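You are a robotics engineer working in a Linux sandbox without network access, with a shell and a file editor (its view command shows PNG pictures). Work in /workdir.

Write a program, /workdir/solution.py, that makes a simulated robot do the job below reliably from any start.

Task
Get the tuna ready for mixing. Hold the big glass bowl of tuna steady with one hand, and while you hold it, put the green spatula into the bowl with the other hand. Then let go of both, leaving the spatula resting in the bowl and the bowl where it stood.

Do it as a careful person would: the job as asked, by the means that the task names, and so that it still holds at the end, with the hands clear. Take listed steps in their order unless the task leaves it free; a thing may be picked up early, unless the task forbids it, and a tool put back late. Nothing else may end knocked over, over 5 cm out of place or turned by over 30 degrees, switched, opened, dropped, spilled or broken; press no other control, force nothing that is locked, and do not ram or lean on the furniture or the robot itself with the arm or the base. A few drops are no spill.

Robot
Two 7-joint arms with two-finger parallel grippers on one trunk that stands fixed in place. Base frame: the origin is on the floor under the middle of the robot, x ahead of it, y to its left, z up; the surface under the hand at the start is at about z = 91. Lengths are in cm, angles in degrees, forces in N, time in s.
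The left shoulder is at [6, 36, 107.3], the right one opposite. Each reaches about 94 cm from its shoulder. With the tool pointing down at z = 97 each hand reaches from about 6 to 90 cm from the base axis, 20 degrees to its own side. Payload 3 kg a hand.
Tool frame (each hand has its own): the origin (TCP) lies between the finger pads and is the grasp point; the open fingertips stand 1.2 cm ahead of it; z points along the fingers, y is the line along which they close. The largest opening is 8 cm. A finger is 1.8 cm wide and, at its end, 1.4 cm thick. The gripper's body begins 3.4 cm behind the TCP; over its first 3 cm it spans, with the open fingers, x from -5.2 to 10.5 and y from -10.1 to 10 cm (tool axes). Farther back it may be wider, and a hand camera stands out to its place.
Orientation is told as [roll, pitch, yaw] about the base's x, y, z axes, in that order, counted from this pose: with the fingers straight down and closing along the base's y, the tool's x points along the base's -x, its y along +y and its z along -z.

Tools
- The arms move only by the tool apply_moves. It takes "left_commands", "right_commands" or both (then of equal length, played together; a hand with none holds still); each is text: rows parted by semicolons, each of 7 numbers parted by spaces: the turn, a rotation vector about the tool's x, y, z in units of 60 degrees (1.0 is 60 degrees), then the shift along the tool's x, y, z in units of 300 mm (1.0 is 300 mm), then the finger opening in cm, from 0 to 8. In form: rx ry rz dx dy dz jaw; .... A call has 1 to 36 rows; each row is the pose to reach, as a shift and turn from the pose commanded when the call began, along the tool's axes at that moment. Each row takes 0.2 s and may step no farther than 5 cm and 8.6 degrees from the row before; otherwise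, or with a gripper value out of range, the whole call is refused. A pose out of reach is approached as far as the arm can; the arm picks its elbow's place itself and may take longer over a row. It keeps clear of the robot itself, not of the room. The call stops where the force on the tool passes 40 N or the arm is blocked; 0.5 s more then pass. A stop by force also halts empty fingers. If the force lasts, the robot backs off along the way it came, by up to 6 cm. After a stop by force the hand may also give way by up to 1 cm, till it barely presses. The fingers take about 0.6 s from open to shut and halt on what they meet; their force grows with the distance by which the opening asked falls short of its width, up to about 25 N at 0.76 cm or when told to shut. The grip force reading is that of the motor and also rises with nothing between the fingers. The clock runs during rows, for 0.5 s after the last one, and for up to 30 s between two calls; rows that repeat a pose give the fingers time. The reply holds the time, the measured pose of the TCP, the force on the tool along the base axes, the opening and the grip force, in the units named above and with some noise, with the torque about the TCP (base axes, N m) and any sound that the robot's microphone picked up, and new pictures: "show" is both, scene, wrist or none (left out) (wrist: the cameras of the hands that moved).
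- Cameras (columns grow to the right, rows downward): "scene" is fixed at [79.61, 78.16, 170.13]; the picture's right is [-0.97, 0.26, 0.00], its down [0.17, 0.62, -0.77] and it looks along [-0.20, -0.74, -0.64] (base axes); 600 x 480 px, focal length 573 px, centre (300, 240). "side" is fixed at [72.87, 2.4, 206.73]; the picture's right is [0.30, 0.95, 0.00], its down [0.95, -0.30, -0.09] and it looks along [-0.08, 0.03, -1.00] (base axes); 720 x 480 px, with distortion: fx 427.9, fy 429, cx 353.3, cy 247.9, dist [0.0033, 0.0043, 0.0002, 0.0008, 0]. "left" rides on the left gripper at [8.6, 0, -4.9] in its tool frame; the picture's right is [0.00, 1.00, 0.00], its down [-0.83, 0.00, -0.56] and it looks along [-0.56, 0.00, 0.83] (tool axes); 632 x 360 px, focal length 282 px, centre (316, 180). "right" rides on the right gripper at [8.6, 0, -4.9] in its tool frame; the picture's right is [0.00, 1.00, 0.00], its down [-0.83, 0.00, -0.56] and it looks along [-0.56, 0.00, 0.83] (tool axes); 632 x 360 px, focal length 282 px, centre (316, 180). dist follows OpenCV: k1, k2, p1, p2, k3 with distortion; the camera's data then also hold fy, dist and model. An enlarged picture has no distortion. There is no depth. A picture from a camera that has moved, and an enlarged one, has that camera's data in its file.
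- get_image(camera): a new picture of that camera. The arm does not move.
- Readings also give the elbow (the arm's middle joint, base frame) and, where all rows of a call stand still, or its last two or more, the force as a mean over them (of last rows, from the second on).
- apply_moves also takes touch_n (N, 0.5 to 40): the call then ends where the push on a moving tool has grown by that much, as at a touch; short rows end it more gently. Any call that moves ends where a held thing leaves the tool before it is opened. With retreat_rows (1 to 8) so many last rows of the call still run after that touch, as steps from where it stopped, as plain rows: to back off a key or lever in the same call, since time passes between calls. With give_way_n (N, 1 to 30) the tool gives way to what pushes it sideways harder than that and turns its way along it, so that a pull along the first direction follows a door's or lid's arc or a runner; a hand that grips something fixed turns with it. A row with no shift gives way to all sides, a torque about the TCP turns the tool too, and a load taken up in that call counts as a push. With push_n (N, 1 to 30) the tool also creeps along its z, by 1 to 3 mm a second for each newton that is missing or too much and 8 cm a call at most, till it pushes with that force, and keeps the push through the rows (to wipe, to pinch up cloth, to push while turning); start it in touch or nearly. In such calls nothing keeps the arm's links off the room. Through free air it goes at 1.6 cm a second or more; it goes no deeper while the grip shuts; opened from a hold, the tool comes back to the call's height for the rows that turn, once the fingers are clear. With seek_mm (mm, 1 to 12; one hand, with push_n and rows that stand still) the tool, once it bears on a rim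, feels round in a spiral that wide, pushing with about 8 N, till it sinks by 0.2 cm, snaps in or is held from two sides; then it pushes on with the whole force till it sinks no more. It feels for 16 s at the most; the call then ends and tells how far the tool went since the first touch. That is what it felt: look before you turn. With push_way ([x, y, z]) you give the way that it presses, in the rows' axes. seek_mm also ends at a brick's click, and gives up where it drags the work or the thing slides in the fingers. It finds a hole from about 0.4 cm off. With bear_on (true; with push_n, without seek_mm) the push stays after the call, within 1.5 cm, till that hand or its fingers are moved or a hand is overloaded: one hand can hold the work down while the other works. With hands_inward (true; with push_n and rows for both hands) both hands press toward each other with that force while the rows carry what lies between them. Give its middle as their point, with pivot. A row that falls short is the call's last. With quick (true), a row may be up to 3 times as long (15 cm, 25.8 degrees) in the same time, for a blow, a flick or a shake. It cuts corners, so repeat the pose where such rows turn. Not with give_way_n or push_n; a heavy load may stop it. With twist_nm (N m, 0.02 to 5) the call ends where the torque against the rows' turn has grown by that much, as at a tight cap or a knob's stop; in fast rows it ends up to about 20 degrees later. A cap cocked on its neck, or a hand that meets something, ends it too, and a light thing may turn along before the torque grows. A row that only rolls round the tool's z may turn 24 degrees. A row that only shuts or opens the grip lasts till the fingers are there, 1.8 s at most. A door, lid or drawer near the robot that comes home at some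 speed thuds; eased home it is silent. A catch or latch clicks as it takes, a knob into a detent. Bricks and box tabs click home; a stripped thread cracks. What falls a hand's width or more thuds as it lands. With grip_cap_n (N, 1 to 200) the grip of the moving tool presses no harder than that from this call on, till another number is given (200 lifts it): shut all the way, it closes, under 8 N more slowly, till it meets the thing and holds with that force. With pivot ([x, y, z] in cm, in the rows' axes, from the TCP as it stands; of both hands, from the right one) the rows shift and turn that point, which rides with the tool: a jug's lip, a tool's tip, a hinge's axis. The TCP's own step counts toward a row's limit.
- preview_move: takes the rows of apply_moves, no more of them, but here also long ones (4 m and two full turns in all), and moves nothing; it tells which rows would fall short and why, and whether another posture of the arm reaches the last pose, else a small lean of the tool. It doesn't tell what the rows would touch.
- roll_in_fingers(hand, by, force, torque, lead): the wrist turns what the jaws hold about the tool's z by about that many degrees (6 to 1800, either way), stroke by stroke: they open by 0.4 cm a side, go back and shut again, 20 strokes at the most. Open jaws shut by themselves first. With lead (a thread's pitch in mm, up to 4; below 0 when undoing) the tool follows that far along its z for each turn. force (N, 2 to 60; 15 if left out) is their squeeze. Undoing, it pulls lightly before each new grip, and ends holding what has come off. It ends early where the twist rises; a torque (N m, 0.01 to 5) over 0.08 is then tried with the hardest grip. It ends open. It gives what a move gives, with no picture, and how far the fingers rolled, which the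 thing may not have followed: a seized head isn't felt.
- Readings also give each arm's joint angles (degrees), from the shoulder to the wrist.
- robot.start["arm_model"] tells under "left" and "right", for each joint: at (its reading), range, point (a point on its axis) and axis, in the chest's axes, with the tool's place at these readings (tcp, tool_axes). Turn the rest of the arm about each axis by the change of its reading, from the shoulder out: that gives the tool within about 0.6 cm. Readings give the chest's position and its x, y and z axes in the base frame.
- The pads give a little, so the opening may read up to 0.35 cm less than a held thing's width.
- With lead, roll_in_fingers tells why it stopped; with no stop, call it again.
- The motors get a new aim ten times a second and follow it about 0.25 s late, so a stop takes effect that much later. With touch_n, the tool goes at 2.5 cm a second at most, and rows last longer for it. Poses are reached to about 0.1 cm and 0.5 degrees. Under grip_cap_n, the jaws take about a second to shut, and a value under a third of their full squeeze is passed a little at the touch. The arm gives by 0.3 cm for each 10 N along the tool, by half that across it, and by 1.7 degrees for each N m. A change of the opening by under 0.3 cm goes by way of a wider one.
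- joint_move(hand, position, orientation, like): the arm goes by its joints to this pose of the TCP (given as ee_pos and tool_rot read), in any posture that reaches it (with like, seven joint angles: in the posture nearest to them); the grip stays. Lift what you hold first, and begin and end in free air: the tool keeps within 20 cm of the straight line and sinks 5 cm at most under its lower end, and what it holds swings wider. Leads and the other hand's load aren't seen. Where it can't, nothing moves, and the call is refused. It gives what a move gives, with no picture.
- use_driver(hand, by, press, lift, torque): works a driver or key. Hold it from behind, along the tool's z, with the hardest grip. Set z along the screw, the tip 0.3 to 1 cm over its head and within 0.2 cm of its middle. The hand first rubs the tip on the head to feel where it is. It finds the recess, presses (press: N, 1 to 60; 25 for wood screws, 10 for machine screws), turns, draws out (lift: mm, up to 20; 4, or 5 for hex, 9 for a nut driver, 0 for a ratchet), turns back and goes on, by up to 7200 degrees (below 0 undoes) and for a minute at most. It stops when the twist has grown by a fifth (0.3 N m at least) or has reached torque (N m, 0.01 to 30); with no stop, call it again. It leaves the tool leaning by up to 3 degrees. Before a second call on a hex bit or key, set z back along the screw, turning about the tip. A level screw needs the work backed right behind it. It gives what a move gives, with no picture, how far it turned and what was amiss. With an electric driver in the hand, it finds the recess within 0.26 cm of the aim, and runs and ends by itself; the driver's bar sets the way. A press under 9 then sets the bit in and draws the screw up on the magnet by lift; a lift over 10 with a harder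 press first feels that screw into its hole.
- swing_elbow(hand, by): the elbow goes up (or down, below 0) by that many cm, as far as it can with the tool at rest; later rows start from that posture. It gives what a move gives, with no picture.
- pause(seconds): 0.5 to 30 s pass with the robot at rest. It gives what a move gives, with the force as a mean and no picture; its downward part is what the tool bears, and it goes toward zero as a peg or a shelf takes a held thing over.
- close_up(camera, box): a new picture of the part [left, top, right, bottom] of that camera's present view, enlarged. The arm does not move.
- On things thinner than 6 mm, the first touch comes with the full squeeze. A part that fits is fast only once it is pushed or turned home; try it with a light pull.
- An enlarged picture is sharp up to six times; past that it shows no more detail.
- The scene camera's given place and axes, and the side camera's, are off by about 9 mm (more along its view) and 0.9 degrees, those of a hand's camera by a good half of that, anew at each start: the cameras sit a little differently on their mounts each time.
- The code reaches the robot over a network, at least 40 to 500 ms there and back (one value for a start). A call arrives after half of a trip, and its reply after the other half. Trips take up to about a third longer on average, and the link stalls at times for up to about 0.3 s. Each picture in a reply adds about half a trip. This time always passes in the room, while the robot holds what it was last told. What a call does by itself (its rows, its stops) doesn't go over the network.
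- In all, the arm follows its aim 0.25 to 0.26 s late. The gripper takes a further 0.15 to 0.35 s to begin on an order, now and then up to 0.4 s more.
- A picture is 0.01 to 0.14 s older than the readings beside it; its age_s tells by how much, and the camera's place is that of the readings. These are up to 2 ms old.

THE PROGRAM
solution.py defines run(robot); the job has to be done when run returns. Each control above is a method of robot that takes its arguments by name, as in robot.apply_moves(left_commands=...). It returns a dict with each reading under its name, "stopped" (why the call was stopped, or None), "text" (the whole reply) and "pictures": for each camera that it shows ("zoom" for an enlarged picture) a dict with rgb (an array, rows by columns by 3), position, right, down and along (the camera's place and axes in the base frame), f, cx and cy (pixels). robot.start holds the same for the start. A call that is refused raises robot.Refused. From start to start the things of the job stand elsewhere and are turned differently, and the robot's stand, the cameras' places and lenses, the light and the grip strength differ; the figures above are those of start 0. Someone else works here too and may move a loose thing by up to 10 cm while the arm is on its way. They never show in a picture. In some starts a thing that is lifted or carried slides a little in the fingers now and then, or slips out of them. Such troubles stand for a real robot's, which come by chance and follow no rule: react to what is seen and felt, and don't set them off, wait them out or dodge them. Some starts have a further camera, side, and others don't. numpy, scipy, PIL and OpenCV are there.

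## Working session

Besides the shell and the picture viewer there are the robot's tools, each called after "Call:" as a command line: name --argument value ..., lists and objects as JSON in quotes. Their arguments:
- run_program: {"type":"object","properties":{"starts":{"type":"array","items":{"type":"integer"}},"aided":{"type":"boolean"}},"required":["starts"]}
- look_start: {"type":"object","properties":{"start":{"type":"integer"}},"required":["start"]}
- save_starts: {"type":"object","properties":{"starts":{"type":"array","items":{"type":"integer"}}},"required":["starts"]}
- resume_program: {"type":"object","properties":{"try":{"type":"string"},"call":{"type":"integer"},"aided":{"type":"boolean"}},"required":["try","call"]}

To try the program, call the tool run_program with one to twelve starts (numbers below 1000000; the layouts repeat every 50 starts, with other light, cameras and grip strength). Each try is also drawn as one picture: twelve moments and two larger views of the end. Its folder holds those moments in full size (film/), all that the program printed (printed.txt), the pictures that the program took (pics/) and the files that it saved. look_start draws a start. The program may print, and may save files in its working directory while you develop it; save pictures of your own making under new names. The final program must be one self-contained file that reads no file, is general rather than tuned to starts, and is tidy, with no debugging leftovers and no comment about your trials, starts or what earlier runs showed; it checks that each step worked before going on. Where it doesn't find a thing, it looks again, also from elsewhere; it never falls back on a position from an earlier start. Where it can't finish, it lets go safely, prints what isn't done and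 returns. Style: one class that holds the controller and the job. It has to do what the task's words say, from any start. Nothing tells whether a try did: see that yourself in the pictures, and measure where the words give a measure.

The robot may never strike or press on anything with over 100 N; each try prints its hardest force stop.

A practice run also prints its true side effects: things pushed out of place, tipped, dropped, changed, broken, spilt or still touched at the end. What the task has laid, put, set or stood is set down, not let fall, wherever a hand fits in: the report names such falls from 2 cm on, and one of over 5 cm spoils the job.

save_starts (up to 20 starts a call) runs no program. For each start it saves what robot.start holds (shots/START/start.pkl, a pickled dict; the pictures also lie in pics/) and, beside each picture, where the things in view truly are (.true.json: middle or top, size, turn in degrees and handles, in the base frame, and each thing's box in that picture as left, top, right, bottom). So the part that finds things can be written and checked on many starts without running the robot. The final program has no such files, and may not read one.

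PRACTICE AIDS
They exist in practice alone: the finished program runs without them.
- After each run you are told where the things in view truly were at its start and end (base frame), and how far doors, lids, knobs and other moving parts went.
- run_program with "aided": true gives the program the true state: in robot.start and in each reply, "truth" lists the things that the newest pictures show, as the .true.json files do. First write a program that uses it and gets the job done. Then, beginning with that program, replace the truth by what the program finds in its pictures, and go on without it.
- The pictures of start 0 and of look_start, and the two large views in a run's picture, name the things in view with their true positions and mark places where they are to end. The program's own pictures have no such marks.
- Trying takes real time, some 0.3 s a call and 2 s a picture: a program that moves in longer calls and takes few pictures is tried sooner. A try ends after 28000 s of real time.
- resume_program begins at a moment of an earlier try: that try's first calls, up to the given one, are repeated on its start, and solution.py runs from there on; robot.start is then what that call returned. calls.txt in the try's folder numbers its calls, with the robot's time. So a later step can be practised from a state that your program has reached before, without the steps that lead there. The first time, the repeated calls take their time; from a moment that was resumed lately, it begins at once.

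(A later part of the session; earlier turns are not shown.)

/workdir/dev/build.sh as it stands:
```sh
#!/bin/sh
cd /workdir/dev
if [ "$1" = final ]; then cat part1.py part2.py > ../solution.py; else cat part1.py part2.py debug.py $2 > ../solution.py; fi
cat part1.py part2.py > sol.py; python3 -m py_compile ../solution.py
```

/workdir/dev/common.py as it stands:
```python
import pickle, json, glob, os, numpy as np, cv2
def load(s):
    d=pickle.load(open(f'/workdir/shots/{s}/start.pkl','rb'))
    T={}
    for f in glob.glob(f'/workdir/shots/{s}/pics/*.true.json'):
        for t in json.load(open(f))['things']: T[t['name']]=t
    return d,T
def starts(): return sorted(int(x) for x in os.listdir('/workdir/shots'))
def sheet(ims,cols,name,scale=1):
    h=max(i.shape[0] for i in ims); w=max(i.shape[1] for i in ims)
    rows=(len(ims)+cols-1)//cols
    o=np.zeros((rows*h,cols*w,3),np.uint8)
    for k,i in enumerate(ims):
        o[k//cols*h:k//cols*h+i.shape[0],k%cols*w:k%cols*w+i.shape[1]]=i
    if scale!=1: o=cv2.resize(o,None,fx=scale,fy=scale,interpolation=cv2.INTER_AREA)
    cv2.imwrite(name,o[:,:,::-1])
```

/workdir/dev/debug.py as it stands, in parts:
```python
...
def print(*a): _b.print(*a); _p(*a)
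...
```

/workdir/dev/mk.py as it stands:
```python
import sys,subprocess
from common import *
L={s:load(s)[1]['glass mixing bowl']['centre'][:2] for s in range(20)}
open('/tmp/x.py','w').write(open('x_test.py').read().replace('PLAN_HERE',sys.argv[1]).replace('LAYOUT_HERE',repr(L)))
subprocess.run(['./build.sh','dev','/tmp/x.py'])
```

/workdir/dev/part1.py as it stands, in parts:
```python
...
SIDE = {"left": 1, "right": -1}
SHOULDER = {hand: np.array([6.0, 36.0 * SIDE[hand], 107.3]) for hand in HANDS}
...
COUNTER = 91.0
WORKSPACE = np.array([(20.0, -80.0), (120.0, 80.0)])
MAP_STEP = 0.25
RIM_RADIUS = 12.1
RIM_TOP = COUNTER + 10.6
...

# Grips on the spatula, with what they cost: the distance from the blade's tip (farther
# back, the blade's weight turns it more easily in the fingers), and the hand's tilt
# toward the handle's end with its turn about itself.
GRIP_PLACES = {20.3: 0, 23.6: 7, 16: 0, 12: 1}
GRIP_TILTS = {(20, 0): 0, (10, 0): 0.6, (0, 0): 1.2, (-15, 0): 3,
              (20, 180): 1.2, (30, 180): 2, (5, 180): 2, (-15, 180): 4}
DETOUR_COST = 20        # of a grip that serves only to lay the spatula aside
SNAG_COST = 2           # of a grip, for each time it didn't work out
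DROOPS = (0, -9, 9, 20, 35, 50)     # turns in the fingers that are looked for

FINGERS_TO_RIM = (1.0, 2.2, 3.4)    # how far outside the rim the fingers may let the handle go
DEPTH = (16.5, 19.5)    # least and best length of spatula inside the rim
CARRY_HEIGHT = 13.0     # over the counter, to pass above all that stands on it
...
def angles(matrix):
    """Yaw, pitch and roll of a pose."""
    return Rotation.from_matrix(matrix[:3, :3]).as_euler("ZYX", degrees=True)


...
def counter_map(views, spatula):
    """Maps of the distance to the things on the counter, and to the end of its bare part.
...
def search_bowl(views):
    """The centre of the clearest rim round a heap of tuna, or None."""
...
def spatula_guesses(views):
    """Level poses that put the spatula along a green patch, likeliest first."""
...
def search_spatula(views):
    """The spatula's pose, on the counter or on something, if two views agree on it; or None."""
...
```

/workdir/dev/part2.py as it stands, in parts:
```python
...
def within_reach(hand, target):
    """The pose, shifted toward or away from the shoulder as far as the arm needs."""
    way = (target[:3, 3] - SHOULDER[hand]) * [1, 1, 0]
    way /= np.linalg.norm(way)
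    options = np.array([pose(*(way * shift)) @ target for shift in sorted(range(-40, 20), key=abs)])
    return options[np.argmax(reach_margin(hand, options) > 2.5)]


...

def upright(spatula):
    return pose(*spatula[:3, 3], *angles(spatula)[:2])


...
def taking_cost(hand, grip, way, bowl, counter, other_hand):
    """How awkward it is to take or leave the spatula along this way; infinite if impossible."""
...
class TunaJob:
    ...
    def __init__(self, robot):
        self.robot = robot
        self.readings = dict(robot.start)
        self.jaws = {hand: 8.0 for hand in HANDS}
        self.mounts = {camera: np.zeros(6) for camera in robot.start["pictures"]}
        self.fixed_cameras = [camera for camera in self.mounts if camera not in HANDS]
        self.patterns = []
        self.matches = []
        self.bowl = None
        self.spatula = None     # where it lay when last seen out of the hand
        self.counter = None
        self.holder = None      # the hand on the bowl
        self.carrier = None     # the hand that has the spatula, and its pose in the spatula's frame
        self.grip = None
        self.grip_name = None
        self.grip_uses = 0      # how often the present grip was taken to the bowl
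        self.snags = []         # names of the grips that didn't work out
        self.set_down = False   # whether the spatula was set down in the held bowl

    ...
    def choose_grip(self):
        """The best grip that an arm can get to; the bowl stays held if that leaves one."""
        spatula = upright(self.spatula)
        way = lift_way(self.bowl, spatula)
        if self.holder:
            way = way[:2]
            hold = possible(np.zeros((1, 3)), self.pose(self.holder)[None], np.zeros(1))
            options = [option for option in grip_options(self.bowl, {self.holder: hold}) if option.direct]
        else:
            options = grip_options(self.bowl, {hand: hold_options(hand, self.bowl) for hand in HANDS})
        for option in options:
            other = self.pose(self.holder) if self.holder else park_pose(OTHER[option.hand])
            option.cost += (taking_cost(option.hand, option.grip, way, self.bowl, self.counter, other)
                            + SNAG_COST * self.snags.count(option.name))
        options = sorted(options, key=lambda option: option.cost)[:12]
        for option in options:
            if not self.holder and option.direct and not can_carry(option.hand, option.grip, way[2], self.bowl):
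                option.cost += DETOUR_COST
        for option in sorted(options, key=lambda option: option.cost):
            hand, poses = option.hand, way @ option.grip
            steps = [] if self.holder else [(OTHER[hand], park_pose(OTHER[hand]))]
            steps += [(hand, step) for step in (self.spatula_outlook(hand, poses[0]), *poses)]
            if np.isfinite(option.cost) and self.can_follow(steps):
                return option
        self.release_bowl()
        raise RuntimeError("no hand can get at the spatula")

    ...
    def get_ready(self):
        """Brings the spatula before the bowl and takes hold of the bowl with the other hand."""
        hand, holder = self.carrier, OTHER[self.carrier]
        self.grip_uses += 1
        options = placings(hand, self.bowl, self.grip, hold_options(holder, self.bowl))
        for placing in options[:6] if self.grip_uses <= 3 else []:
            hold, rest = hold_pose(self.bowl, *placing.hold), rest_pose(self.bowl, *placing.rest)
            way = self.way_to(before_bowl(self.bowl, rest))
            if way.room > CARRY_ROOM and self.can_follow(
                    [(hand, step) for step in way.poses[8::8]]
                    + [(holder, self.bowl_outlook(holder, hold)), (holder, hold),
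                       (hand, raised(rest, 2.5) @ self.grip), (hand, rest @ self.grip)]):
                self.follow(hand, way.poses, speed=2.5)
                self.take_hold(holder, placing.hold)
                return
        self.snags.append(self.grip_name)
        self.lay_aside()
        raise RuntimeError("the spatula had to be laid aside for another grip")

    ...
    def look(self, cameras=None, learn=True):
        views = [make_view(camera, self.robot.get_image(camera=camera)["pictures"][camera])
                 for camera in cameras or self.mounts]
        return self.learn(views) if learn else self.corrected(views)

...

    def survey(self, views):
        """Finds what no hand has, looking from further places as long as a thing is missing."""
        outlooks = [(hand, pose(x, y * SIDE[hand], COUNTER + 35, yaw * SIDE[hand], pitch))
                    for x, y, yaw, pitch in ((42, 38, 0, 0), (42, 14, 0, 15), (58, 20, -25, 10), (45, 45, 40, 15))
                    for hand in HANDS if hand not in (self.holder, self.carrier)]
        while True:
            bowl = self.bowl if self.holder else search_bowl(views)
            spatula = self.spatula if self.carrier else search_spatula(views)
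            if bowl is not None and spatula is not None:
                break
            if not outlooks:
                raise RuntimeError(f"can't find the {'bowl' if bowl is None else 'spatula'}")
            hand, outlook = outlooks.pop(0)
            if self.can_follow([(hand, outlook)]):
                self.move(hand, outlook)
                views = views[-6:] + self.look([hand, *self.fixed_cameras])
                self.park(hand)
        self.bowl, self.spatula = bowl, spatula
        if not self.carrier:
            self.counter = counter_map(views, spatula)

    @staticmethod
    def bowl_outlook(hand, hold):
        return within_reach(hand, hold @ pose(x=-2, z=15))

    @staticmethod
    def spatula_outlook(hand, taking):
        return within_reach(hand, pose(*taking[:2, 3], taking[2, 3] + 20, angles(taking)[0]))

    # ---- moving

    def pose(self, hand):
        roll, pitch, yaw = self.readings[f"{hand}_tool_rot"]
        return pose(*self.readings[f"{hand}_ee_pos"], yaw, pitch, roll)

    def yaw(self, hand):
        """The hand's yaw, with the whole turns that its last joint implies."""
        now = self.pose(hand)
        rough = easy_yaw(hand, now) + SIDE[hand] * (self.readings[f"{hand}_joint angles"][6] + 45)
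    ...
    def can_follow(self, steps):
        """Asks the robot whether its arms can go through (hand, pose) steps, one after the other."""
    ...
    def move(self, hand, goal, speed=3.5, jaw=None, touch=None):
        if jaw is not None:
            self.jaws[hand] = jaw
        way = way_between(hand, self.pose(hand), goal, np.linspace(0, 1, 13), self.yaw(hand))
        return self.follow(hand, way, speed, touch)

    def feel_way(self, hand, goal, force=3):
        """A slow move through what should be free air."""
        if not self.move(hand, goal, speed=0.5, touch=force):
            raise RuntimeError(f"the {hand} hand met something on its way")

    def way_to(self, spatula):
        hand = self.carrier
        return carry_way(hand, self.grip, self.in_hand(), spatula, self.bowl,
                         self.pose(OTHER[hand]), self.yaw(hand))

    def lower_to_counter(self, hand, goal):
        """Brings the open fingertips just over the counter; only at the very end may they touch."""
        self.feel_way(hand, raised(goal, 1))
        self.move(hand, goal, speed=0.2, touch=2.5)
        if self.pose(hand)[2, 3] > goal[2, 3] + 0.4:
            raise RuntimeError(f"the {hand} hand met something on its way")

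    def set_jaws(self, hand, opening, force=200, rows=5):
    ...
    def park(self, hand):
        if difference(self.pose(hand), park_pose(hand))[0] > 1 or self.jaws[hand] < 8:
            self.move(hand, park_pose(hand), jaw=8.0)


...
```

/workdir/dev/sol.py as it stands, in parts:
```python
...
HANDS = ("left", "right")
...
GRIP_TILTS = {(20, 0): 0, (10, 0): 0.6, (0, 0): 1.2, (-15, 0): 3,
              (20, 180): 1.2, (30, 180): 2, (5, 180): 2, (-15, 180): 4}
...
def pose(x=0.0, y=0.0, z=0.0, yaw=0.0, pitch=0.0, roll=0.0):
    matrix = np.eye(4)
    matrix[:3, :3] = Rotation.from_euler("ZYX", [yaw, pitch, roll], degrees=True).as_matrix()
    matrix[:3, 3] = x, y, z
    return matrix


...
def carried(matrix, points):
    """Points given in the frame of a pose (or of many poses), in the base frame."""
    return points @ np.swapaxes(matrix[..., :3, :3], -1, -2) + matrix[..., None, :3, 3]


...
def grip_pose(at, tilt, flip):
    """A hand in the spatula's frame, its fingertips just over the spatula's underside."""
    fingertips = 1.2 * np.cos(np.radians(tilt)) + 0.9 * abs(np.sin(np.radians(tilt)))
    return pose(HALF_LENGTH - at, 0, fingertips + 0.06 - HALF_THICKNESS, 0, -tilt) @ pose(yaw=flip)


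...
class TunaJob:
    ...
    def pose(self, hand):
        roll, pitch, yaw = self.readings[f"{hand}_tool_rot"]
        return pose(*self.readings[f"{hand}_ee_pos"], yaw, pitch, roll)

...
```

View /workdir/view/a.png

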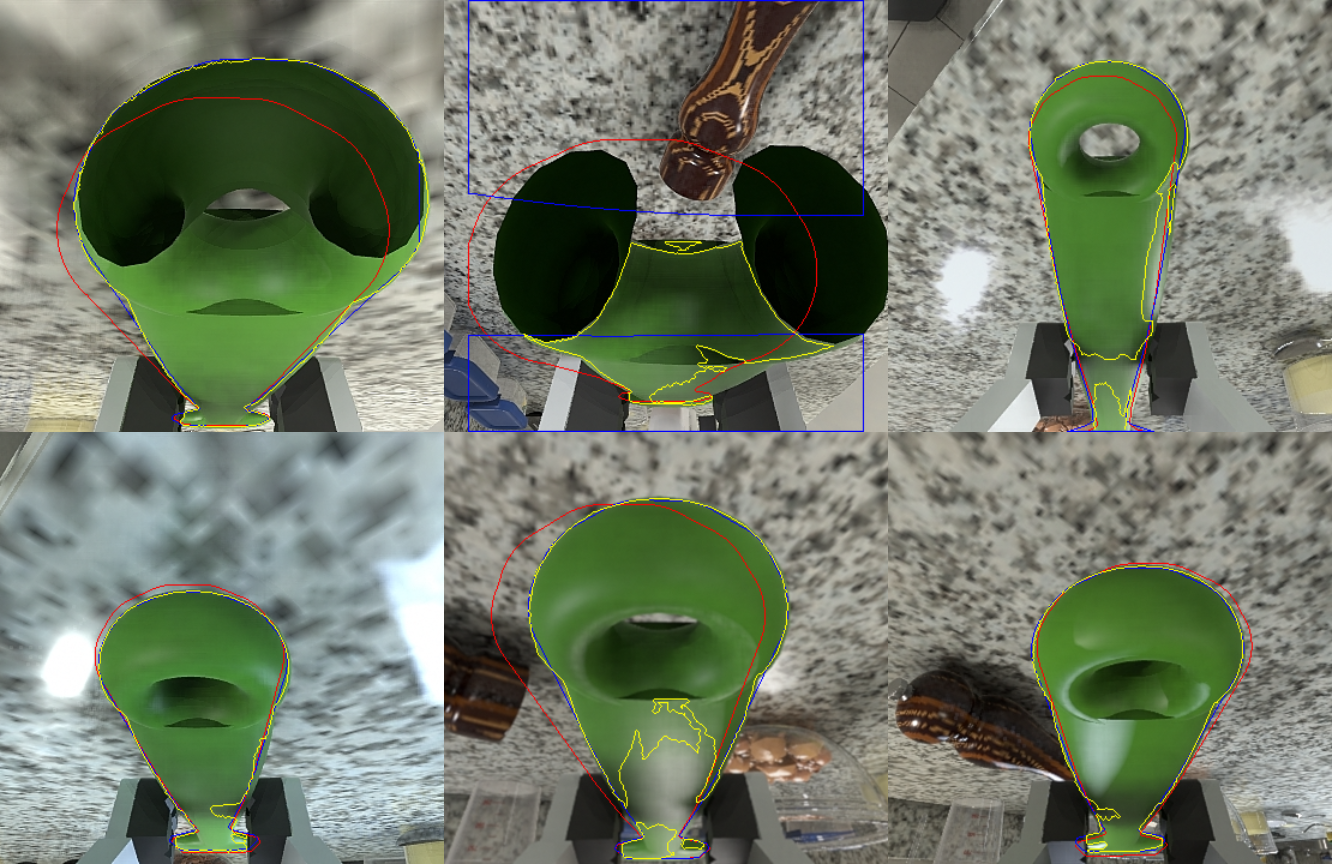

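```bash
cd /workdir/dev; ./build.sh dev; python3 - <<'E'
from common import *
from sol import *
np.set_printoptions(precision=2,suppress=True,linewidth=200)
rows=[]
for s in starts():
    d,T=load(s)
    for h in HANDS:
        r,p,y=d[h+'_tool_rot']; H=pose(*d[h+'_ee_pos'],y,p,r); P=d['pictures'][h]
        c=np.linalg.inv(H)@np.r_[P['position'],1]; a=H[:3,:3].T@P['along']
        rows.append(np.r_[s,c[:3],np.degrees(np.arctan2(a[0],-a[2])),P['f'],P['rgb'].shape[:2]])
rows=np.array(rows); print(rows[:24:1]); print(rows.min(0),rows.max(0))
for at in (20.3,23.6,16):
  for t in GRIP_TILTS:
    g=grip_pose(at,*t); e=carried(np.linalg.inv(g),np.array([[-13.4,0,0]]))[0]
    print(at,t,e,np.linalg.norm(rows[:,1:4]-e,axis=1).min().round(1))
E
```

```text
[[  0.    -8.56   0.03   4.81  34.22 281.8  360.   632.  ]
 [  0.    -8.74   0.06   4.86  34.22 281.8  360.   632.  ]
 [  1.    -8.57   0.     4.84  34.24 281.8  360.   632.  ]
 [  1.    -8.69   0.14   4.87  34.23 281.8  360.   632.  ]
 [  2.    -8.61   0.     4.82  34.24 281.8  360.   632.  ]
 [  2.    -8.51  -0.04   4.81  34.21 281.8  360.   632.  ]
 [  3.    -8.57   0.01   4.82  34.13 281.8  360.   632.  ]
 [  3.    -8.76  -0.04   4.87  34.12 281.8  360.   632.  ]
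 [  4.    -8.6    0.02   4.83  34.18 281.8  360.   632.  ]
 [  4.    -8.71  -0.2    4.79  34.17 281.8  360.   632.  ]
 [  5.    -8.6    0.     4.81  34.17 281.8  360.   632.  ]
 [  5.    -8.7   -0.16   4.85  34.19 281.8  360.   632.  ]
 [  6.    -8.59  -0.02   4.85  34.21 281.8  360.   632.  ]
 [  6.    -8.31   0.11   4.51  34.22 281.8  360.   632.  ]
 [  7.    -8.58   0.02   4.83  34.21 281.8  360.   632.  ]
 [  7.    -8.71   0.09   4.84  34.22 281.8  360.   632.  ]
 [  8.    -8.61   0.04   4.82  34.27 281.8  360.   632.  ]
 [  8.    -8.64  -0.16   4.85  34.27 281.8  360.   632.  ]
 [  9.    -8.62   0.01   4.83  34.33 281.8  360.   632.  ]
 [  9.    -8.56  -0.14   4.86  34.33 281.8  360.   632.  ]
 [ 10.    -8.63  -0.01   4.81  34.2  281.8  360.   632.  ]
 [ 10.    -8.42   0.     4.84  34.21 281.8  360.   632.  ]
 [ 11.    -8.58  -0.02   4.82  34.17 281.8  360.   632.  ]
 [ 11.    -8.49   0.08   4.86  34.16 281.8  360.   632.  ]]
[  0.    -8.77  -0.2    4.51  34.09 281.8  360.   632.  ] [119.    -8.31   0.19   4.9   34.33 281.8  360.   632.  ]
20.3 (20, 0) [-6.95  0.    1.52] 3.3
20.3 (10, 0) [-7.09  0.    0.39] 4.3
20.3 (0, 0) [-7.05  0.   -0.71] 5.4
20.3 (-15, 0) [-6.58  0.   -2.7 ] 7.4
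20.3 (20, 180) [6.95 0.   1.52] 15.5
20.3 (30, 180) [6.61 0.   2.66] 15.0
20.3 (5, 180) [ 7.09  0.   -0.17] 16.1
20.3 (-15, 180) [ 6.58  0.   -2.7 ] 16.5
23.6 (20, 0) [-3.85  0.    0.39] 6.1
23.6 (10, 0) [-3.84  0.   -0.18] 6.5
23.6 (0, 0) [-3.75  0.   -0.71] 6.9
23.6 (-15, 0) [-3.39  0.   -1.84] 8.0
23.6 (20, 180) [3.85 0.   0.39] 12.8
23.6 (30, 180) [3.75 0.   1.01] 12.6
23.6 (5, 180) [ 3.8   0.   -0.45] 13.1
23.6 (-15, 180) [ 3.39  0.   -1.84] 13.3
16 (20, 0) [-10.99   0.     2.99] 2.9
16 (10, 0) [-11.32   0.     1.14] 4.5
16 (0, 0) [-11.35   0.    -0.71] 6.0
16 (-15, 0) [-10.73   0.    -3.81] 8.7
16 (20, 180) [10.99  0.    2.99] 19.4
16 (30, 180) [10.33  0.    4.81] 18.6
16 (5, 180) [11.38  0.    0.21] 20.1
16 (-15, 180) [10.73  0.   -3.81] 20.8
```

```bash
cd /workdir/dev; python3 - <<'E'
s=open('part1.py').read()
a=s.index("# Grips on the spatula"); b=s.index("FINGERS_TO_RIM =")
s=s[:a]+'''# Grips on the spatula, with what they cost: the distance from the blade's tip (farther
# back, the blade's weight turns it more easily in the fingers), and the hand's tilt
# toward the handle's end (which brings the camera near it) with its turn about itself.
GRIP_PLACES = {20.3: 0, 23.6: 7, 16: 0, 12: 1}
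GRIP_TILTS = {(10, 0): 0, (0, 0): 0.6, (20, 0): 2, (-15, 0): 2.5,
              (20, 180): 0.6, (30, 180): 1.4, (5, 180): 1.4, (-15, 180): 3.5}
DETOUR_COST = 20        # of a grip that serves only to lay the spatula aside
SNAG_COST = 2           # of a grip, for each time it didn't work out
BUMP_COST = 10          # of a grip, for each time a hand met something at its place
DROOPS = (0, -9, 9, 20, 35, 50)     # turns in the fingers that are looked for

'''+s[b:]
s=s.replace("MAP_STEP = 0.25\n","SEARCH_PLACES = ((80, 0), (50, 20), (50, -20), (60, 50), (60, -50))\nMAP_STEP = 0.25\n")
open('part1.py','w').write(s)

s=open('part2.py').read()
a=s.index("    def survey(self, views):"); b=s.index("    # ---- moving")
s=s[:a]+'''    def survey(self, views):
        """Finds what no hand has; while a thing is missing, free hands look from other places."""
        missing = self.locate(views)
        if not missing:
            return
        free = [hand for hand in HANDS if hand not in (self.holder, self.carrier)]
        for hand in free:
            self.park(hand)
        hints = [guess[:2, 3] for guess in spatula_guesses(views)[:1] if missing == "spatula"]
        for place in (*hints, *SEARCH_PLACES):
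            for hand in sorted(free, key=lambda hand: -SIDE[hand] * place[1]):
                outlook = outlook_on(hand, place)
                if self.can_follow([(hand, outlook)]):
                    self.move(hand, outlook)
                    views = [view for view in views if view.camera in HANDS][-3:] + self.look([hand])
                    self.park(hand)
                    views += self.look(self.fixed_cameras)
                    missing = self.locate(views)
                    if not missing:
                        return
        raise RuntimeError(f"can't find the {missing}")

    def locate(self, views):
        """Notes where the things are that no hand has, or tells which of them doesn't show."""
        bowl = self.bowl if self.holder else search_bowl(views)
        if bowl is None:
            return "bowl"
        if not self.carrier:
            spatula = search_spatula(views)
            if spatula is None:
                return "spatula"
            self.spatula, self.counter = spatula, counter_map(views, spatula)
        self.bowl = bowl
        return None

'''+s[b:]
s=s.replace("self.bowl_outlook(","bowl_outlook(").replace("self.spatula_outlook(","spatula_outlook(")
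s=s.replace('''def upright(spatula):''','''def bowl_outlook(hand, hold):
    return within_reach(hand, hold @ pose(x=-2, z=15))


def spatula_outlook(hand, taking):
    return within_reach(hand, pose(*taking[:2, 3], taking[2, 3] + 20, angles(taking)[0]))


def outlook_on(hand, place):
    """A hand high over the counter, with this place in the middle of its camera's picture."""
    place = np.clip(place, (45, -60), (90, 60))
    way = place - SHOULDER[hand][:2]
    return within_reach(hand, pose(*place, COUNTER + 35, np.degrees(np.arctan2(way[1], way[0]))) @ pose(x=-12))


def upright(spatula):''')
s=s.replace('''        self.set_down = False   # whether''','''        self.bumps = []         # x and y of where a hand met something on its way
        self.set_down = False   # whether''')
s=s.replace('''            option.cost += (taking_cost(option.hand, option.grip, way, self.bowl, self.counter, other)
                            + SNAG_COST * self.snags.count(option.name))
''','''            bumps = sum(np.linalg.norm((spatula @ option.grip)[:2, 3] - bump) < 2.5 for bump in self.bumps)
            option.cost += (taking_cost(option.hand, option.grip, way, self.bowl, self.counter, other)
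                            + SNAG_COST * self.snags.count(option.name) + BUMP_COST * bumps)
''')
s=s.replace('''        if not self.move(hand, goal, speed=0.5, touch=force):
            raise RuntimeError(f"the {hand} hand met something on its way")
''','''        if not self.move(hand, goal, speed=0.5, touch=force):
            self.bumped(hand)

    def bumped(self, hand):
        self.bumps.append(self.pose(hand)[:2, 3])
        raise RuntimeError(f"the {hand} hand met something on its way")
''')
s=s.replace('''        if self.pose(hand)[2, 3] > goal[2, 3] + 0.4:
            raise RuntimeError(f"the {hand} hand met something on its way")
''','''        if self.pose(hand)[2, 3] > goal[2, 3] + 0.4:
            self.bumped(hand)
''')
open('part2.py','w').write(s)
E
./build.sh dev; cat t_plan3.py; time python3 t_plan3.py
```

```text
from common import *
from sol import *
import time,sys
np.set_printoptions(precision=1,suppress=True,linewidth=200)
sp_=lambda T: np.r_[T[:3,3],angles(T)]
class R:
    Refused=Exception
    def preview_move(s,**k): return {'text':''}
for s in (map(int,sys.argv[1:]) if sys.argv[1:] else range(20)):
    d,T=load(s); r=R(); r.start=d
    j=TunaJob(r); t=time.time(); V=j.learn([make_view(*e) for e in d['pictures'].items()]); j.survey(V); t1=time.time()-t
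    o=j.choose_grip(); t2=time.time()-t-t1
    P=placings(o.hand,j.bowl,o.grip,hold_options(OTHER[o.hand],j.bowl))
    out=''
    if P:
        p=P[0]; st=lift_way(j.bowl,j.spatula)[-1]
        w=carry_way(o.hand,o.grip,st,before_bowl(j.bowl,rest_pose(j.bowl,*p.rest)),j.bowl,park_pose(OTHER[o.hand]),None)
        tw=twist(o.hand,w.poses)
        g=gap(arm_balls(OTHER[o.hand],hold_pose(j.bowl,*p.hold)),arm_balls(o.hand,rest_pose(j.bowl,*p.rest)@o.grip)); out='gap %.1f place %.1f'%(g,p.cost),p.hold,p.rest,'room %.1f twist %.0f..%.0f'%(w.room,tw[0],tw[-1])
    print(s,'%.1f %.1fs'%(t1,t2),o.name,'%.1f'%o.cost,*out)
0 1.2 1.4s ('right', 20.3, (10, 0)) 3.3 gap 7.0 place 3.3 [140   0   0] [-120.     8.    19.3] room 25.7 twist -33..16
1 1.0 0.3s ('left', 20.3, (30, 180)) 8.4 gap 4.4 place 7.0 [-130  180    0] [150.    8.   18.1] room 22.0 twist 18..-133
2 1.1 3.7s ('right', 20.3, (10, 0)) 0.2 gap 9.0 place 0.2 [80  0  0] [-90.   20.   19.3] room 10.5 twist -1..38
3 1.2 2.1s ('left', 20.3, (10, 0)) 1.1 gap 8.2 place 1.1 [-100    0    0] [130.   16.   19.3] room 19.3 twist -3..11
4 1.2 4.5s ('left', 20.3, (10, 0)) 4.2 gap 8.8 place 0.2 [-70   0   0] [90.  20.  19.3] room 15.8 twist -109..-33
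5 1.1 3.2s ('right', 20.3, (10, 0)) 0.2 gap 8.6 place 0.2 [100   0   0] [-110.    20.    19.3] room 20.3 twist -20..22
6 1.1 2.4s ('left', 20.3, (10, 0)) 1.3 gap 7.6 place 1.3 [-100    0    0] [140.   16.   19.3] room 24.6 twist 9..26
7 1.1 1.3s ('right', 20.3, (20, 180)) 8.4 gap 5.2 place 7.8 [130   0   0] [-100.     8.    19.3] room 8.3 twist -47..-141
8 1.2 1.7s ('left', 20.3, (30, 180)) 5.6 gap 3.3 place 4.2 [-110  180    0] [160.   16.   19.3] room 28.5 twist -7..-130
9 1.0 1.2s ('right', 20.3, (10, 0)) 3.6 gap 5.7 place 3.6 [140   0   0] [-130.    12.    19.3] room 29.9 twist -4..2
10 0.8 3.2s ('right', 20.3, (10, 0)) 0.2 gap 9.0 place 0.2 [100   0   0] [-90.   20.   19.3] room 7.8 twist 9..47
11 1.2 1.4s ('right', 20.3, (20, 180)) 9.9 gap 3.0 place 5.3 [ 80 180 -20] [-150.    20.    19.3] room 4.5 twist 11..140
12 1.2 1.8s ('right', 20.3, (10, 0)) 2.2 gap 8.0 place 2.2 [110   0   0] [-130.    12.    19.3] room 18.9 twist 39..-6
13 1.0 3.8s ('right', 20.3, (10, 0)) 0.2 gap 9.1 place 0.2 [90  0  0] [-90.   20.   19.3] room 7.7 twist -34..45
14 1.0 1.2s ('left', 20.3, (10, 0)) 4.8 gap 8.0 place 4.8 [-110  180    0] [150.    8.   18.1] room 29.5 twist -120..42
15 1.0 1.2s ('left', 20.3, (10, 0)) 3.9 gap 6.1 place 3.9 [-130  180    0] [140.    8.   19.3] room 30.6 twist -98..18
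16 1.0 1.8s ('left', 20.3, (30, 180)) 4.8 gap 3.8 place 3.4 [-100    0    0] [150.   20.   19.3] room 26.4 twist 5..-140
17 1.2 0.4s ('left', 20.3, (30, 180)) 8.5 gap 4.4 place 7.1 [-130  180    0] [150.    8.   18.1] room 26.5 twist -66..-133
18 1.2 3.0s ('left', 20.3, (10, 0)) 0.2 gap 8.2 place 0.2 [-100    0    0] [120.   20.   19.3] room 24.2 twist -47..-8
19 1.3 0.9s ('right', 20.3, (20, 0)) 8.2 gap 6.1 place 5.1 [130   0  10] [-140.     8.    19.3] room 7.2 twist -2..-18
real	1m5.030s
user	1m0.289s
sys	0m5.304s
```

```bash
cd /workdir/dev; python3 mk.py "{10:['drop_third'],12:['drop_wait','noside'],11:['noside'],7:['noside'],19:['noside'],0:['noside'],2:['noside'],4:['noside'],13:['noside'],14:['noside'],6:['noside','drop_third'],18:['noside','drop_half']}"
```

```text
(no output)
```

Call:
run_program --starts '[112]' --aided true

```text
start 112: the program ran to its end; ended at 164 s after 101 calls; force stops 0; side effects: none; picture: runs/025_start112/film.png
truly, at the start (base frame, cm): glass mixing bowl middle [84.0, -0.1, 96.3], turned -50.0 degrees; green spatula middle [49.8, 19.7, 91.5], turned 131.0 degrees
truly, at the end (base frame, cm): glass mixing bowl middle [84.0, 0.1, 96.3], turned -49.0 degrees; green spatula middle [79.3, -5.4, 99.9], turned 51.0 degrees; grind nut of the pepper mill middle [67.6, -55.6, 94.1], turned to 135.0 degrees (shut 0.0, open 270.0)
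truly, parts that move: head of the pepper mill turns from 0 (shut) to 360 (open) degrees: 0 at the start, 0 to 0 on the way, 0 at the end; grind nut of the pepper mill turns from 0 (shut) to 270 (open) degrees: 135 at the start, 135 to 135 on the way, 135 at the end; base unit drawer slides from 0 (shut) to 475 (open) mm: 0 at the start, 0 to 0 on the way, 0 at the end
Looking again: the spatula has slipped out of the fingers
Done: the spatula rests in the bowl and both hands are clear.
```

Call:
run_program --starts '[110,111,107,119,150,152,154,163,164,106,168]' --aided true

```text
start 110: the program ran to its end; ended at 286 s after 204 calls; force stops 0; side effects: none; picture: runs/026_start110/film.png
truly, at the start (base frame, cm): glass mixing bowl middle [76.5, -7.0, 96.3], turned 75.0 degrees; green spatula middle [35.3, -3.2, 91.5], turned 96.0 degrees; pepper mill middle [67.8, -43.8, 94.1], turned -17.0 degrees; head of the pepper mill middle [63.6, -57.4, 94.1], turned to 0.0 degrees (shut 0.0, open 360.0)
truly, at the end (base frame, cm): glass mixing bowl middle [76.6, -7.0, 96.3], turned 76.0 degrees; green spatula middle [76.5, -14.2, 99.9], turned 91.0 degrees; grind nut of the pepper mill middle [62.6, -60.6, 94.1], turned to 135.0 degrees (shut 0.0, open 270.0); head of the pepper mill middle [63.6, -57.4, 94.1], turned to 0.0 degrees (shut 0.0, open 360.0)
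truly, parts that move: head of the pepper mill turns from 0 (shut) to 360 (open) degrees: 0 at the start, 0 to 0 on the way, 0 at the end; grind nut of the pepper mill turns from 0 (shut) to 270 (open) degrees: 135 at the start, 135 to 135 on the way, 135 at the end; base unit drawer slides from 0 (shut) to 475 (open) mm: 0 at the start, 0 to 0 on the way, 0 at the end
Looking again: the spatula has slipped out of the fingers
Looking again: the right hand met something on its way
Looking again: the right hand met something on its way
Looking again: the right hand met something on its way
Looking again: the spatula had to be laid aside for another grip
Done: the spatula rests in the bowl and both hands are clear.

start 111: the program ran to its end; ended at 123 s after 79 calls; force stops 0; side effects: none; picture: runs/026_start111/film.png
truly, at the start (base frame, cm): glass mixing bowl middle [82.7, 2.2, 96.3], turned 25.0 degrees; green spatula middle [37.9, 24.1, 91.5], turned -58.0 degrees; mayonnaise spoon middle [70.0, 42.0, 91.9], turned -82.0 degrees
truly, at the end (base frame, cm): glass mixing bowl middle [82.7, 2.2, 96.3], turned 26.0 degrees; green spatula middle [76.0, -1.4, 100.1], turned 32.0 degrees; grind nut of the pepper mill middle [62.6, -50.6, 94.1], turned to 135.0 degrees (shut 0.0, open 270.0); head of the pepper mill middle [63.6, -47.4, 94.1], turned to 0.0 degrees (shut 0.0, open 360.0)
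truly, parts that move: grind nut of the pepper mill turns from 0 (shut) to 270 (open) degrees: 135 at the start, 135 to 135 on the way, 135 at the end; head of the pepper mill turns from 0 (shut) to 360 (open) degrees: 0 at the start, 0 to 0 on the way, 0 at the end; base unit drawer slides from 0 (shut) to 475 (open) mm: 0 at the start, 0 to 0 on the way, 0 at the end; top base unit drawer slides from 0 (shut) to 475 (open) mm: 0 at the start, 0 to 0 on the way, 0 at the end; second base unit drawer slides from 0 (shut) to 475 (open) mm: 0 at the start, 0 to 0 on the way, 0 at the end
Looking again: the spatula has slipped out of the fingers
Done: the spatula rests in the bowl and both hands are clear.

start 107: the program ran to its end; ended at 95 s after 58 calls; force stops 0; side effects: none; picture: runs/026_start107/film.png
truly, at the start (base frame, cm): glass mixing bowl middle [84.8, -7.7, 96.3], turned 94.0 degrees; green spatula middle [55.9, -11.8, 91.5], turned -156.0 degrees; mayonnaise spoon middle [75.0, 32.0, 91.9], turned -82.0 degrees; tub of fresh mayonnaise middle [87.0, 25.0, 95.1], turned -90.0 degrees; pepper mill middle [72.8, -43.8, 94.1], turned -17.0 degrees; tub lid middle [89.0, 39.0, 91.5], turned -90.0 degrees
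truly, at the end (base frame, cm): glass mixing bowl middle [84.8, -7.8, 96.3], turned 93.0 degrees; green spatula middle [78.4, -11.6, 100.1], turned 31.0 degrees
truly, parts that move: head of the pepper mill turns from 0 (shut) to 360 (open) degrees: 0 at the start, 0 to 0 on the way, 0 at the end; grind nut of the pepper mill turns from 0 (shut) to 270 (open) degrees: 135 at the start, 135 to 135 on the way, 135 at the end
Done: the spatula rests in the bowl and both hands are clear.

start 119: the program ran to its end; ended at 100 s after 61 calls; force stops 0; side effects: none; picture: runs/026_start119/film.png
truly, at the start (base frame, cm): glass mixing bowl middle [90.7, -0.9, 96.3], turned -66.0 degrees; green spatula middle [53.0, 36.5, 91.5], turned 97.0 degrees; pepper mill middle [72.8, -38.8, 94.1], turned -17.0 degrees; mayonnaise spoon middle [75.0, 37.0, 91.9], turned -82.0 degrees; head of the pepper mill middle [68.6, -52.4, 94.1], turned to 0.0 degrees (shut 0.0, open 360.0)
truly, at the end (base frame, cm): glass mixing bowl middle [90.6, -0.8, 96.3], turned -66.0 degrees; green spatula middle [85.0, -5.7, 99.9], turned 41.0 degrees
truly, parts that move: head of the pepper mill turns from 0 (shut) to 360 (open) degrees: 0 at the start, 0 to 0 on the way, 0 at the end; grind nut of the pepper mill turns from 0 (shut) to 270 (open) degrees: 135 at the start, 135 to 135 on the way, 135 at the end
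Done: the spatula rests in the bowl and both hands are clear.

start 150: the program ran to its end; ended at 140 s after 84 calls; force stops 0; side effects: none; picture: runs/026_start150/film.png
truly, at the start (base frame, cm): glass mixing bowl middle [85.8, -8.1, 96.3], turned -58.0 degrees; green spatula middle [50.7, 21.4, 91.5], turned 63.0 degrees; pepper mill middle [77.8, -38.8, 94.1], turned -17.0 degrees; mayonnaise spoon middle [80.0, 37.0, 91.9], turned -82.0 degrees
truly, at the end (base frame, cm): glass mixing bowl middle [85.8, -8.1, 96.3], turned -59.0 degrees; green spatula middle [82.2, -14.1, 99.7], turned 61.0 degrees
truly, parts that move: top base unit drawer slides from 0 (shut) to 475 (open) mm: 0 at the start, 0 to 0 on the way, 0 at the end; base unit drawer slides from 0 (shut) to 475 (open) mm: 0 at the start, 0 to 0 on the way, 0 at the end; second base unit drawer slides from 0 (shut) to 475 (open) mm: 0 at the start, 0 to 0 on the way, 0 at the end; head of the pepper mill turns from 0 (shut) to 360 (open) degrees: 0 at the start, 0 to 0 on the way, 0 at the end; grind nut of the pepper mill turns from 0 (shut) to 270 (open) degrees: 135 at the start, 135 to 135 on the way, 135 at the end
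Looking again: the spatula has slipped out of the fingers
Done: the spatula rests in the bowl and both hands are clear.

start 152: the program ran to its end; ended at 115 s after 58 calls; force stops 0; side effects: none; picture: runs/026_start152/film.png
truly, at the start (base frame, cm): glass mixing bowl middle [74.3, 3.4, 96.3], turned 11.0 degrees; green spatula middle [38.2, 19.9, 91.5], turned 101.0 degrees; pepper mill middle [67.8, -33.8, 94.1], turned -17.0 degrees; mayonnaise spoon middle [70.0, 42.0, 91.9], turned -82.0 degrees
truly, at the end (base frame, cm): glass mixing bowl middle [74.5, 3.5, 96.3], turned 12.0 degrees; green spatula middle [73.1, -3.1, 99.8], turned 80.0 degrees; grind nut of the pepper mill middle [62.6, -50.6, 94.1], turned to 135.0 degrees (shut 0.0, open 270.0); head of the pepper mill middle [63.6, -47.4, 94.1], turned to 0.0 degrees (shut 0.0, open 360.0)
truly, parts that move: base unit drawer slides from 0 (shut) to 475 (open) mm: 0 at the start, 0 to 0 on the way, 0 at the end; head of the pepper mill turns from 0 (shut) to 360 (open) degrees: 0 at the start, 0 to 0 on the way, 0 at the end; grind nut of the pepper mill turns from 0 (shut) to 270 (open) degrees: 135 at the start, 135 to 135 on the way, 135 at the end
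Done: the spatula rests in the bowl and both hands are clear.

start 154: the program ran to its end; ended at 102 s after 58 calls; force stops 0; side effects: none; picture: runs/026_start154/film.png
truly, at the start (base frame, cm): glass mixing bowl middle [63.7, -8.1, 96.3], turned 85.0 degrees; green spatula middle [43.0, 25.4, 91.5], turned -166.0 degrees; pepper mill middle [67.8, -38.8, 94.1], turned -17.0 degrees; mayonnaise spoon middle [70.0, 37.0, 91.9], turned -82.0 degrees; head of the pepper mill middle [63.6, -52.4, 94.1], turned to 0.0 degrees (shut 0.0, open 360.0)
truly, at the end (base frame, cm): glass mixing bowl middle [63.7, -8.2, 96.3], turned 85.0 degrees; green spatula middle [57.8, -4.8, 100.0], turned -30.0 degrees; grind nut of the pepper mill middle [62.6, -55.6, 94.1], turned to 135.0 degrees (shut 0.0, open 270.0); head of the pepper mill middle [63.6, -52.4, 94.1], turned to 0.0 degrees (shut 0.0, open 360.0)
truly, parts that move: head of the pepper mill turns from 0 (shut) to 360 (open) degrees: 0 at the start, 0 to 0 on the way, 0 at the end; grind nut of the pepper mill turns from 0 (shut) to 270 (open) degrees: 135 at the start, 135 to 135 on the way, 135 at the end
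Done: the spatula rests in the bowl and both hands are clear.

start 163: the program ran to its end; ended at 111 s after 57 calls; force stops 0; side effects: none; picture: runs/026_start163/film.png
truly, at the start (base frame, cm): glass mixing bowl middle [76.4, -4.7, 96.3], turned -98.0 degrees; green spatula middle [46.6, 16.1, 91.5], turned 62.0 degrees
truly, at the end (base frame, cm): glass mixing bowl middle [76.4, -4.6, 96.3], turned -98.0 degrees; green spatula middle [76.6, -11.1, 99.6], turned 90.0 degrees
truly, parts that move: top base unit drawer slides from 0 (shut) to 475 (open) mm: 0 at the start, 0 to 0 on the way, 0 at the end; head of the pepper mill turns from 0 (shut) to 360 (open) degrees: 0 at the start, 0 to 0 on the way, 0 at the end; grind nut of the pepper mill turns from 0 (shut) to 270 (open) degrees: 135 at the start, 135 to 135 on the way, 135 at the end
Done: the spatula rests in the bowl and both hands are clear.

start 164: the program ran to its end; ended at 125 s after 82 calls; force stops 0; side effects: none; picture: runs/026_start164/film.png
truly, at the start (base frame, cm): glass mixing bowl middle [85.5, -5.9, 96.3], turned 31.0 degrees; green spatula middle [59.2, 35.3, 91.5], turned -164.0 degrees
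truly, at the end (base frame, cm): glass mixing bowl middle [85.5, -5.9, 96.3], turned 31.0 degrees; green spatula middle [79.3, -2.3, 100.0], turned -30.0 degrees
truly, parts that move: top base unit drawer slides from 0 (shut) to 475 (open) mm: 0 at the start, 0 to 0 on the way, 0 at the end; kitchen scale tare button slides from 0 (shut) to 2 (open) mm: -0 at the start, -0 to -0 on the way, -0 at the end; second base unit drawer slides from 0 (shut) to 475 (open) mm: 0 at the start, 0 to 0 on the way, 0 at the end; third base unit drawer slides from 0 (shut) to 475 (open) mm: 0 at the start, 0 to 0 on the way, 0 at the end; base unit drawer slides from 0 (shut) to 475 (open) mm: 0 at the start, 0 to 0 on the way, 0 at the end; head of the pepper mill turns from 0 (shut) to 360 (open) degrees: 0 at the start, 0 to 0 on the way, 0 at the end; grind nut of the pepper mill turns from 0 (shut) to 270 (open) degrees: 135 at the start, 135 to 135 on the way, 135 at the end
Looking again: the spatula has slipped out of the fingers
Done: the spatula rests in the bowl and both hands are clear.

start 106: the program ran to its end; ended at 175 s after 111 calls; force stops 0; side effects: none; picture: runs/026_start106/film.png
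truly, at the start (base frame, cm): glass mixing bowl middle [80.3, -4.8, 96.3], turned -76.0 degrees; green spatula middle [37.1, 2.1, 91.5], turned -78.0 degrees; pepper mill middle [67.8, -33.8, 94.1], turned -17.0 degrees; head of the pepper mill middle [63.6, -47.4, 94.1], turned to 0.0 degrees (shut 0.0, open 360.0); grind nut of the pepper mill middle [62.6, -50.6, 94.1], turned to 135.0 degrees (shut 0.0, open 270.0)
truly, at the end (base frame, cm): glass mixing bowl middle [80.3, -4.6, 96.3], turned -77.0 degrees; green spatula middle [76.7, -10.6, 99.7], turned 60.0 degrees; grind nut of the pepper mill middle [62.6, -50.6, 94.1], turned to 135.0 degrees (shut 0.0, open 270.0); head of the pepper mill middle [63.6, -47.4, 94.1], turned to 0.0 degrees (shut 0.0, open 360.0)
truly, parts that move: head of the pepper mill turns from 0 (shut) to 360 (open) degrees: 0 at the start, 0 to 0 on the way, 0 at the end; grind nut of the pepper mill turns from 0 (shut) to 270 (open) degrees: 135 at the start, 135 to 135 on the way, 135 at the end; base unit drawer slides from 0 (shut) to 475 (open) mm: 0 at the start, 0 to 0 on the way, 0 at the end; top base unit drawer slides from 0 (shut) to 475 (open) mm: 0 at the start, 0 to 0 on the way, 0 at the end
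Looking again: the spatula has slipped out of the fingers
Looking again: the spatula is no longer where it was seen
Done: the spatula rests in the bowl and both hands are clear.

start 168: the program ran to its end; ended at 174 s after 103 calls; force stops 0; side effects: none; picture: runs/026_start168/film.png
truly, at the start (base frame, cm): glass mixing bowl middle [79.9, 1.7, 96.3], turned 115.0 degrees; green spatula middle [52.2, 8.9, 91.5], turned -116.0 degrees; pepper mill middle [72.8, -38.8, 94.1], turned -17.0 degrees
truly, at the end (base frame, cm): glass mixing bowl middle [79.9, 1.7, 96.3], turned 116.0 degrees; green spatula middle [77.6, 8.2, 99.8], turned -69.0 degrees; grind nut of the pepper mill middle [67.6, -55.6, 94.1], turned to 135.0 degrees (shut 0.0, open 270.0)
truly, parts that move: grind nut of the pepper mill turns from 0 (shut) to 270 (open) degrees: 135 at the start, 135 to 135 on the way, 135 at the end; head of the pepper mill turns from 0 (shut) to 360 (open) degrees: 0 at the start, 0 to 0 on the way, 0 at the end; base unit drawer slides from 0 (shut) to 475 (open) mm: 0 at the start, 0 to 0 on the way, 0 at the end; top base unit drawer slides from 0 (shut) to 475 (open) mm: 0 at the start, 0 to 0 on the way, 0 at the end; kitchen scale tare button slides from 0 (shut) to 2 (open) mm: -0 at the start, -0 to -0 on the way, -0 at the end
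Looking again: the spatula has slipped out of the fingers
Done: the spatula rests in the bowl and both hands are clear.
```

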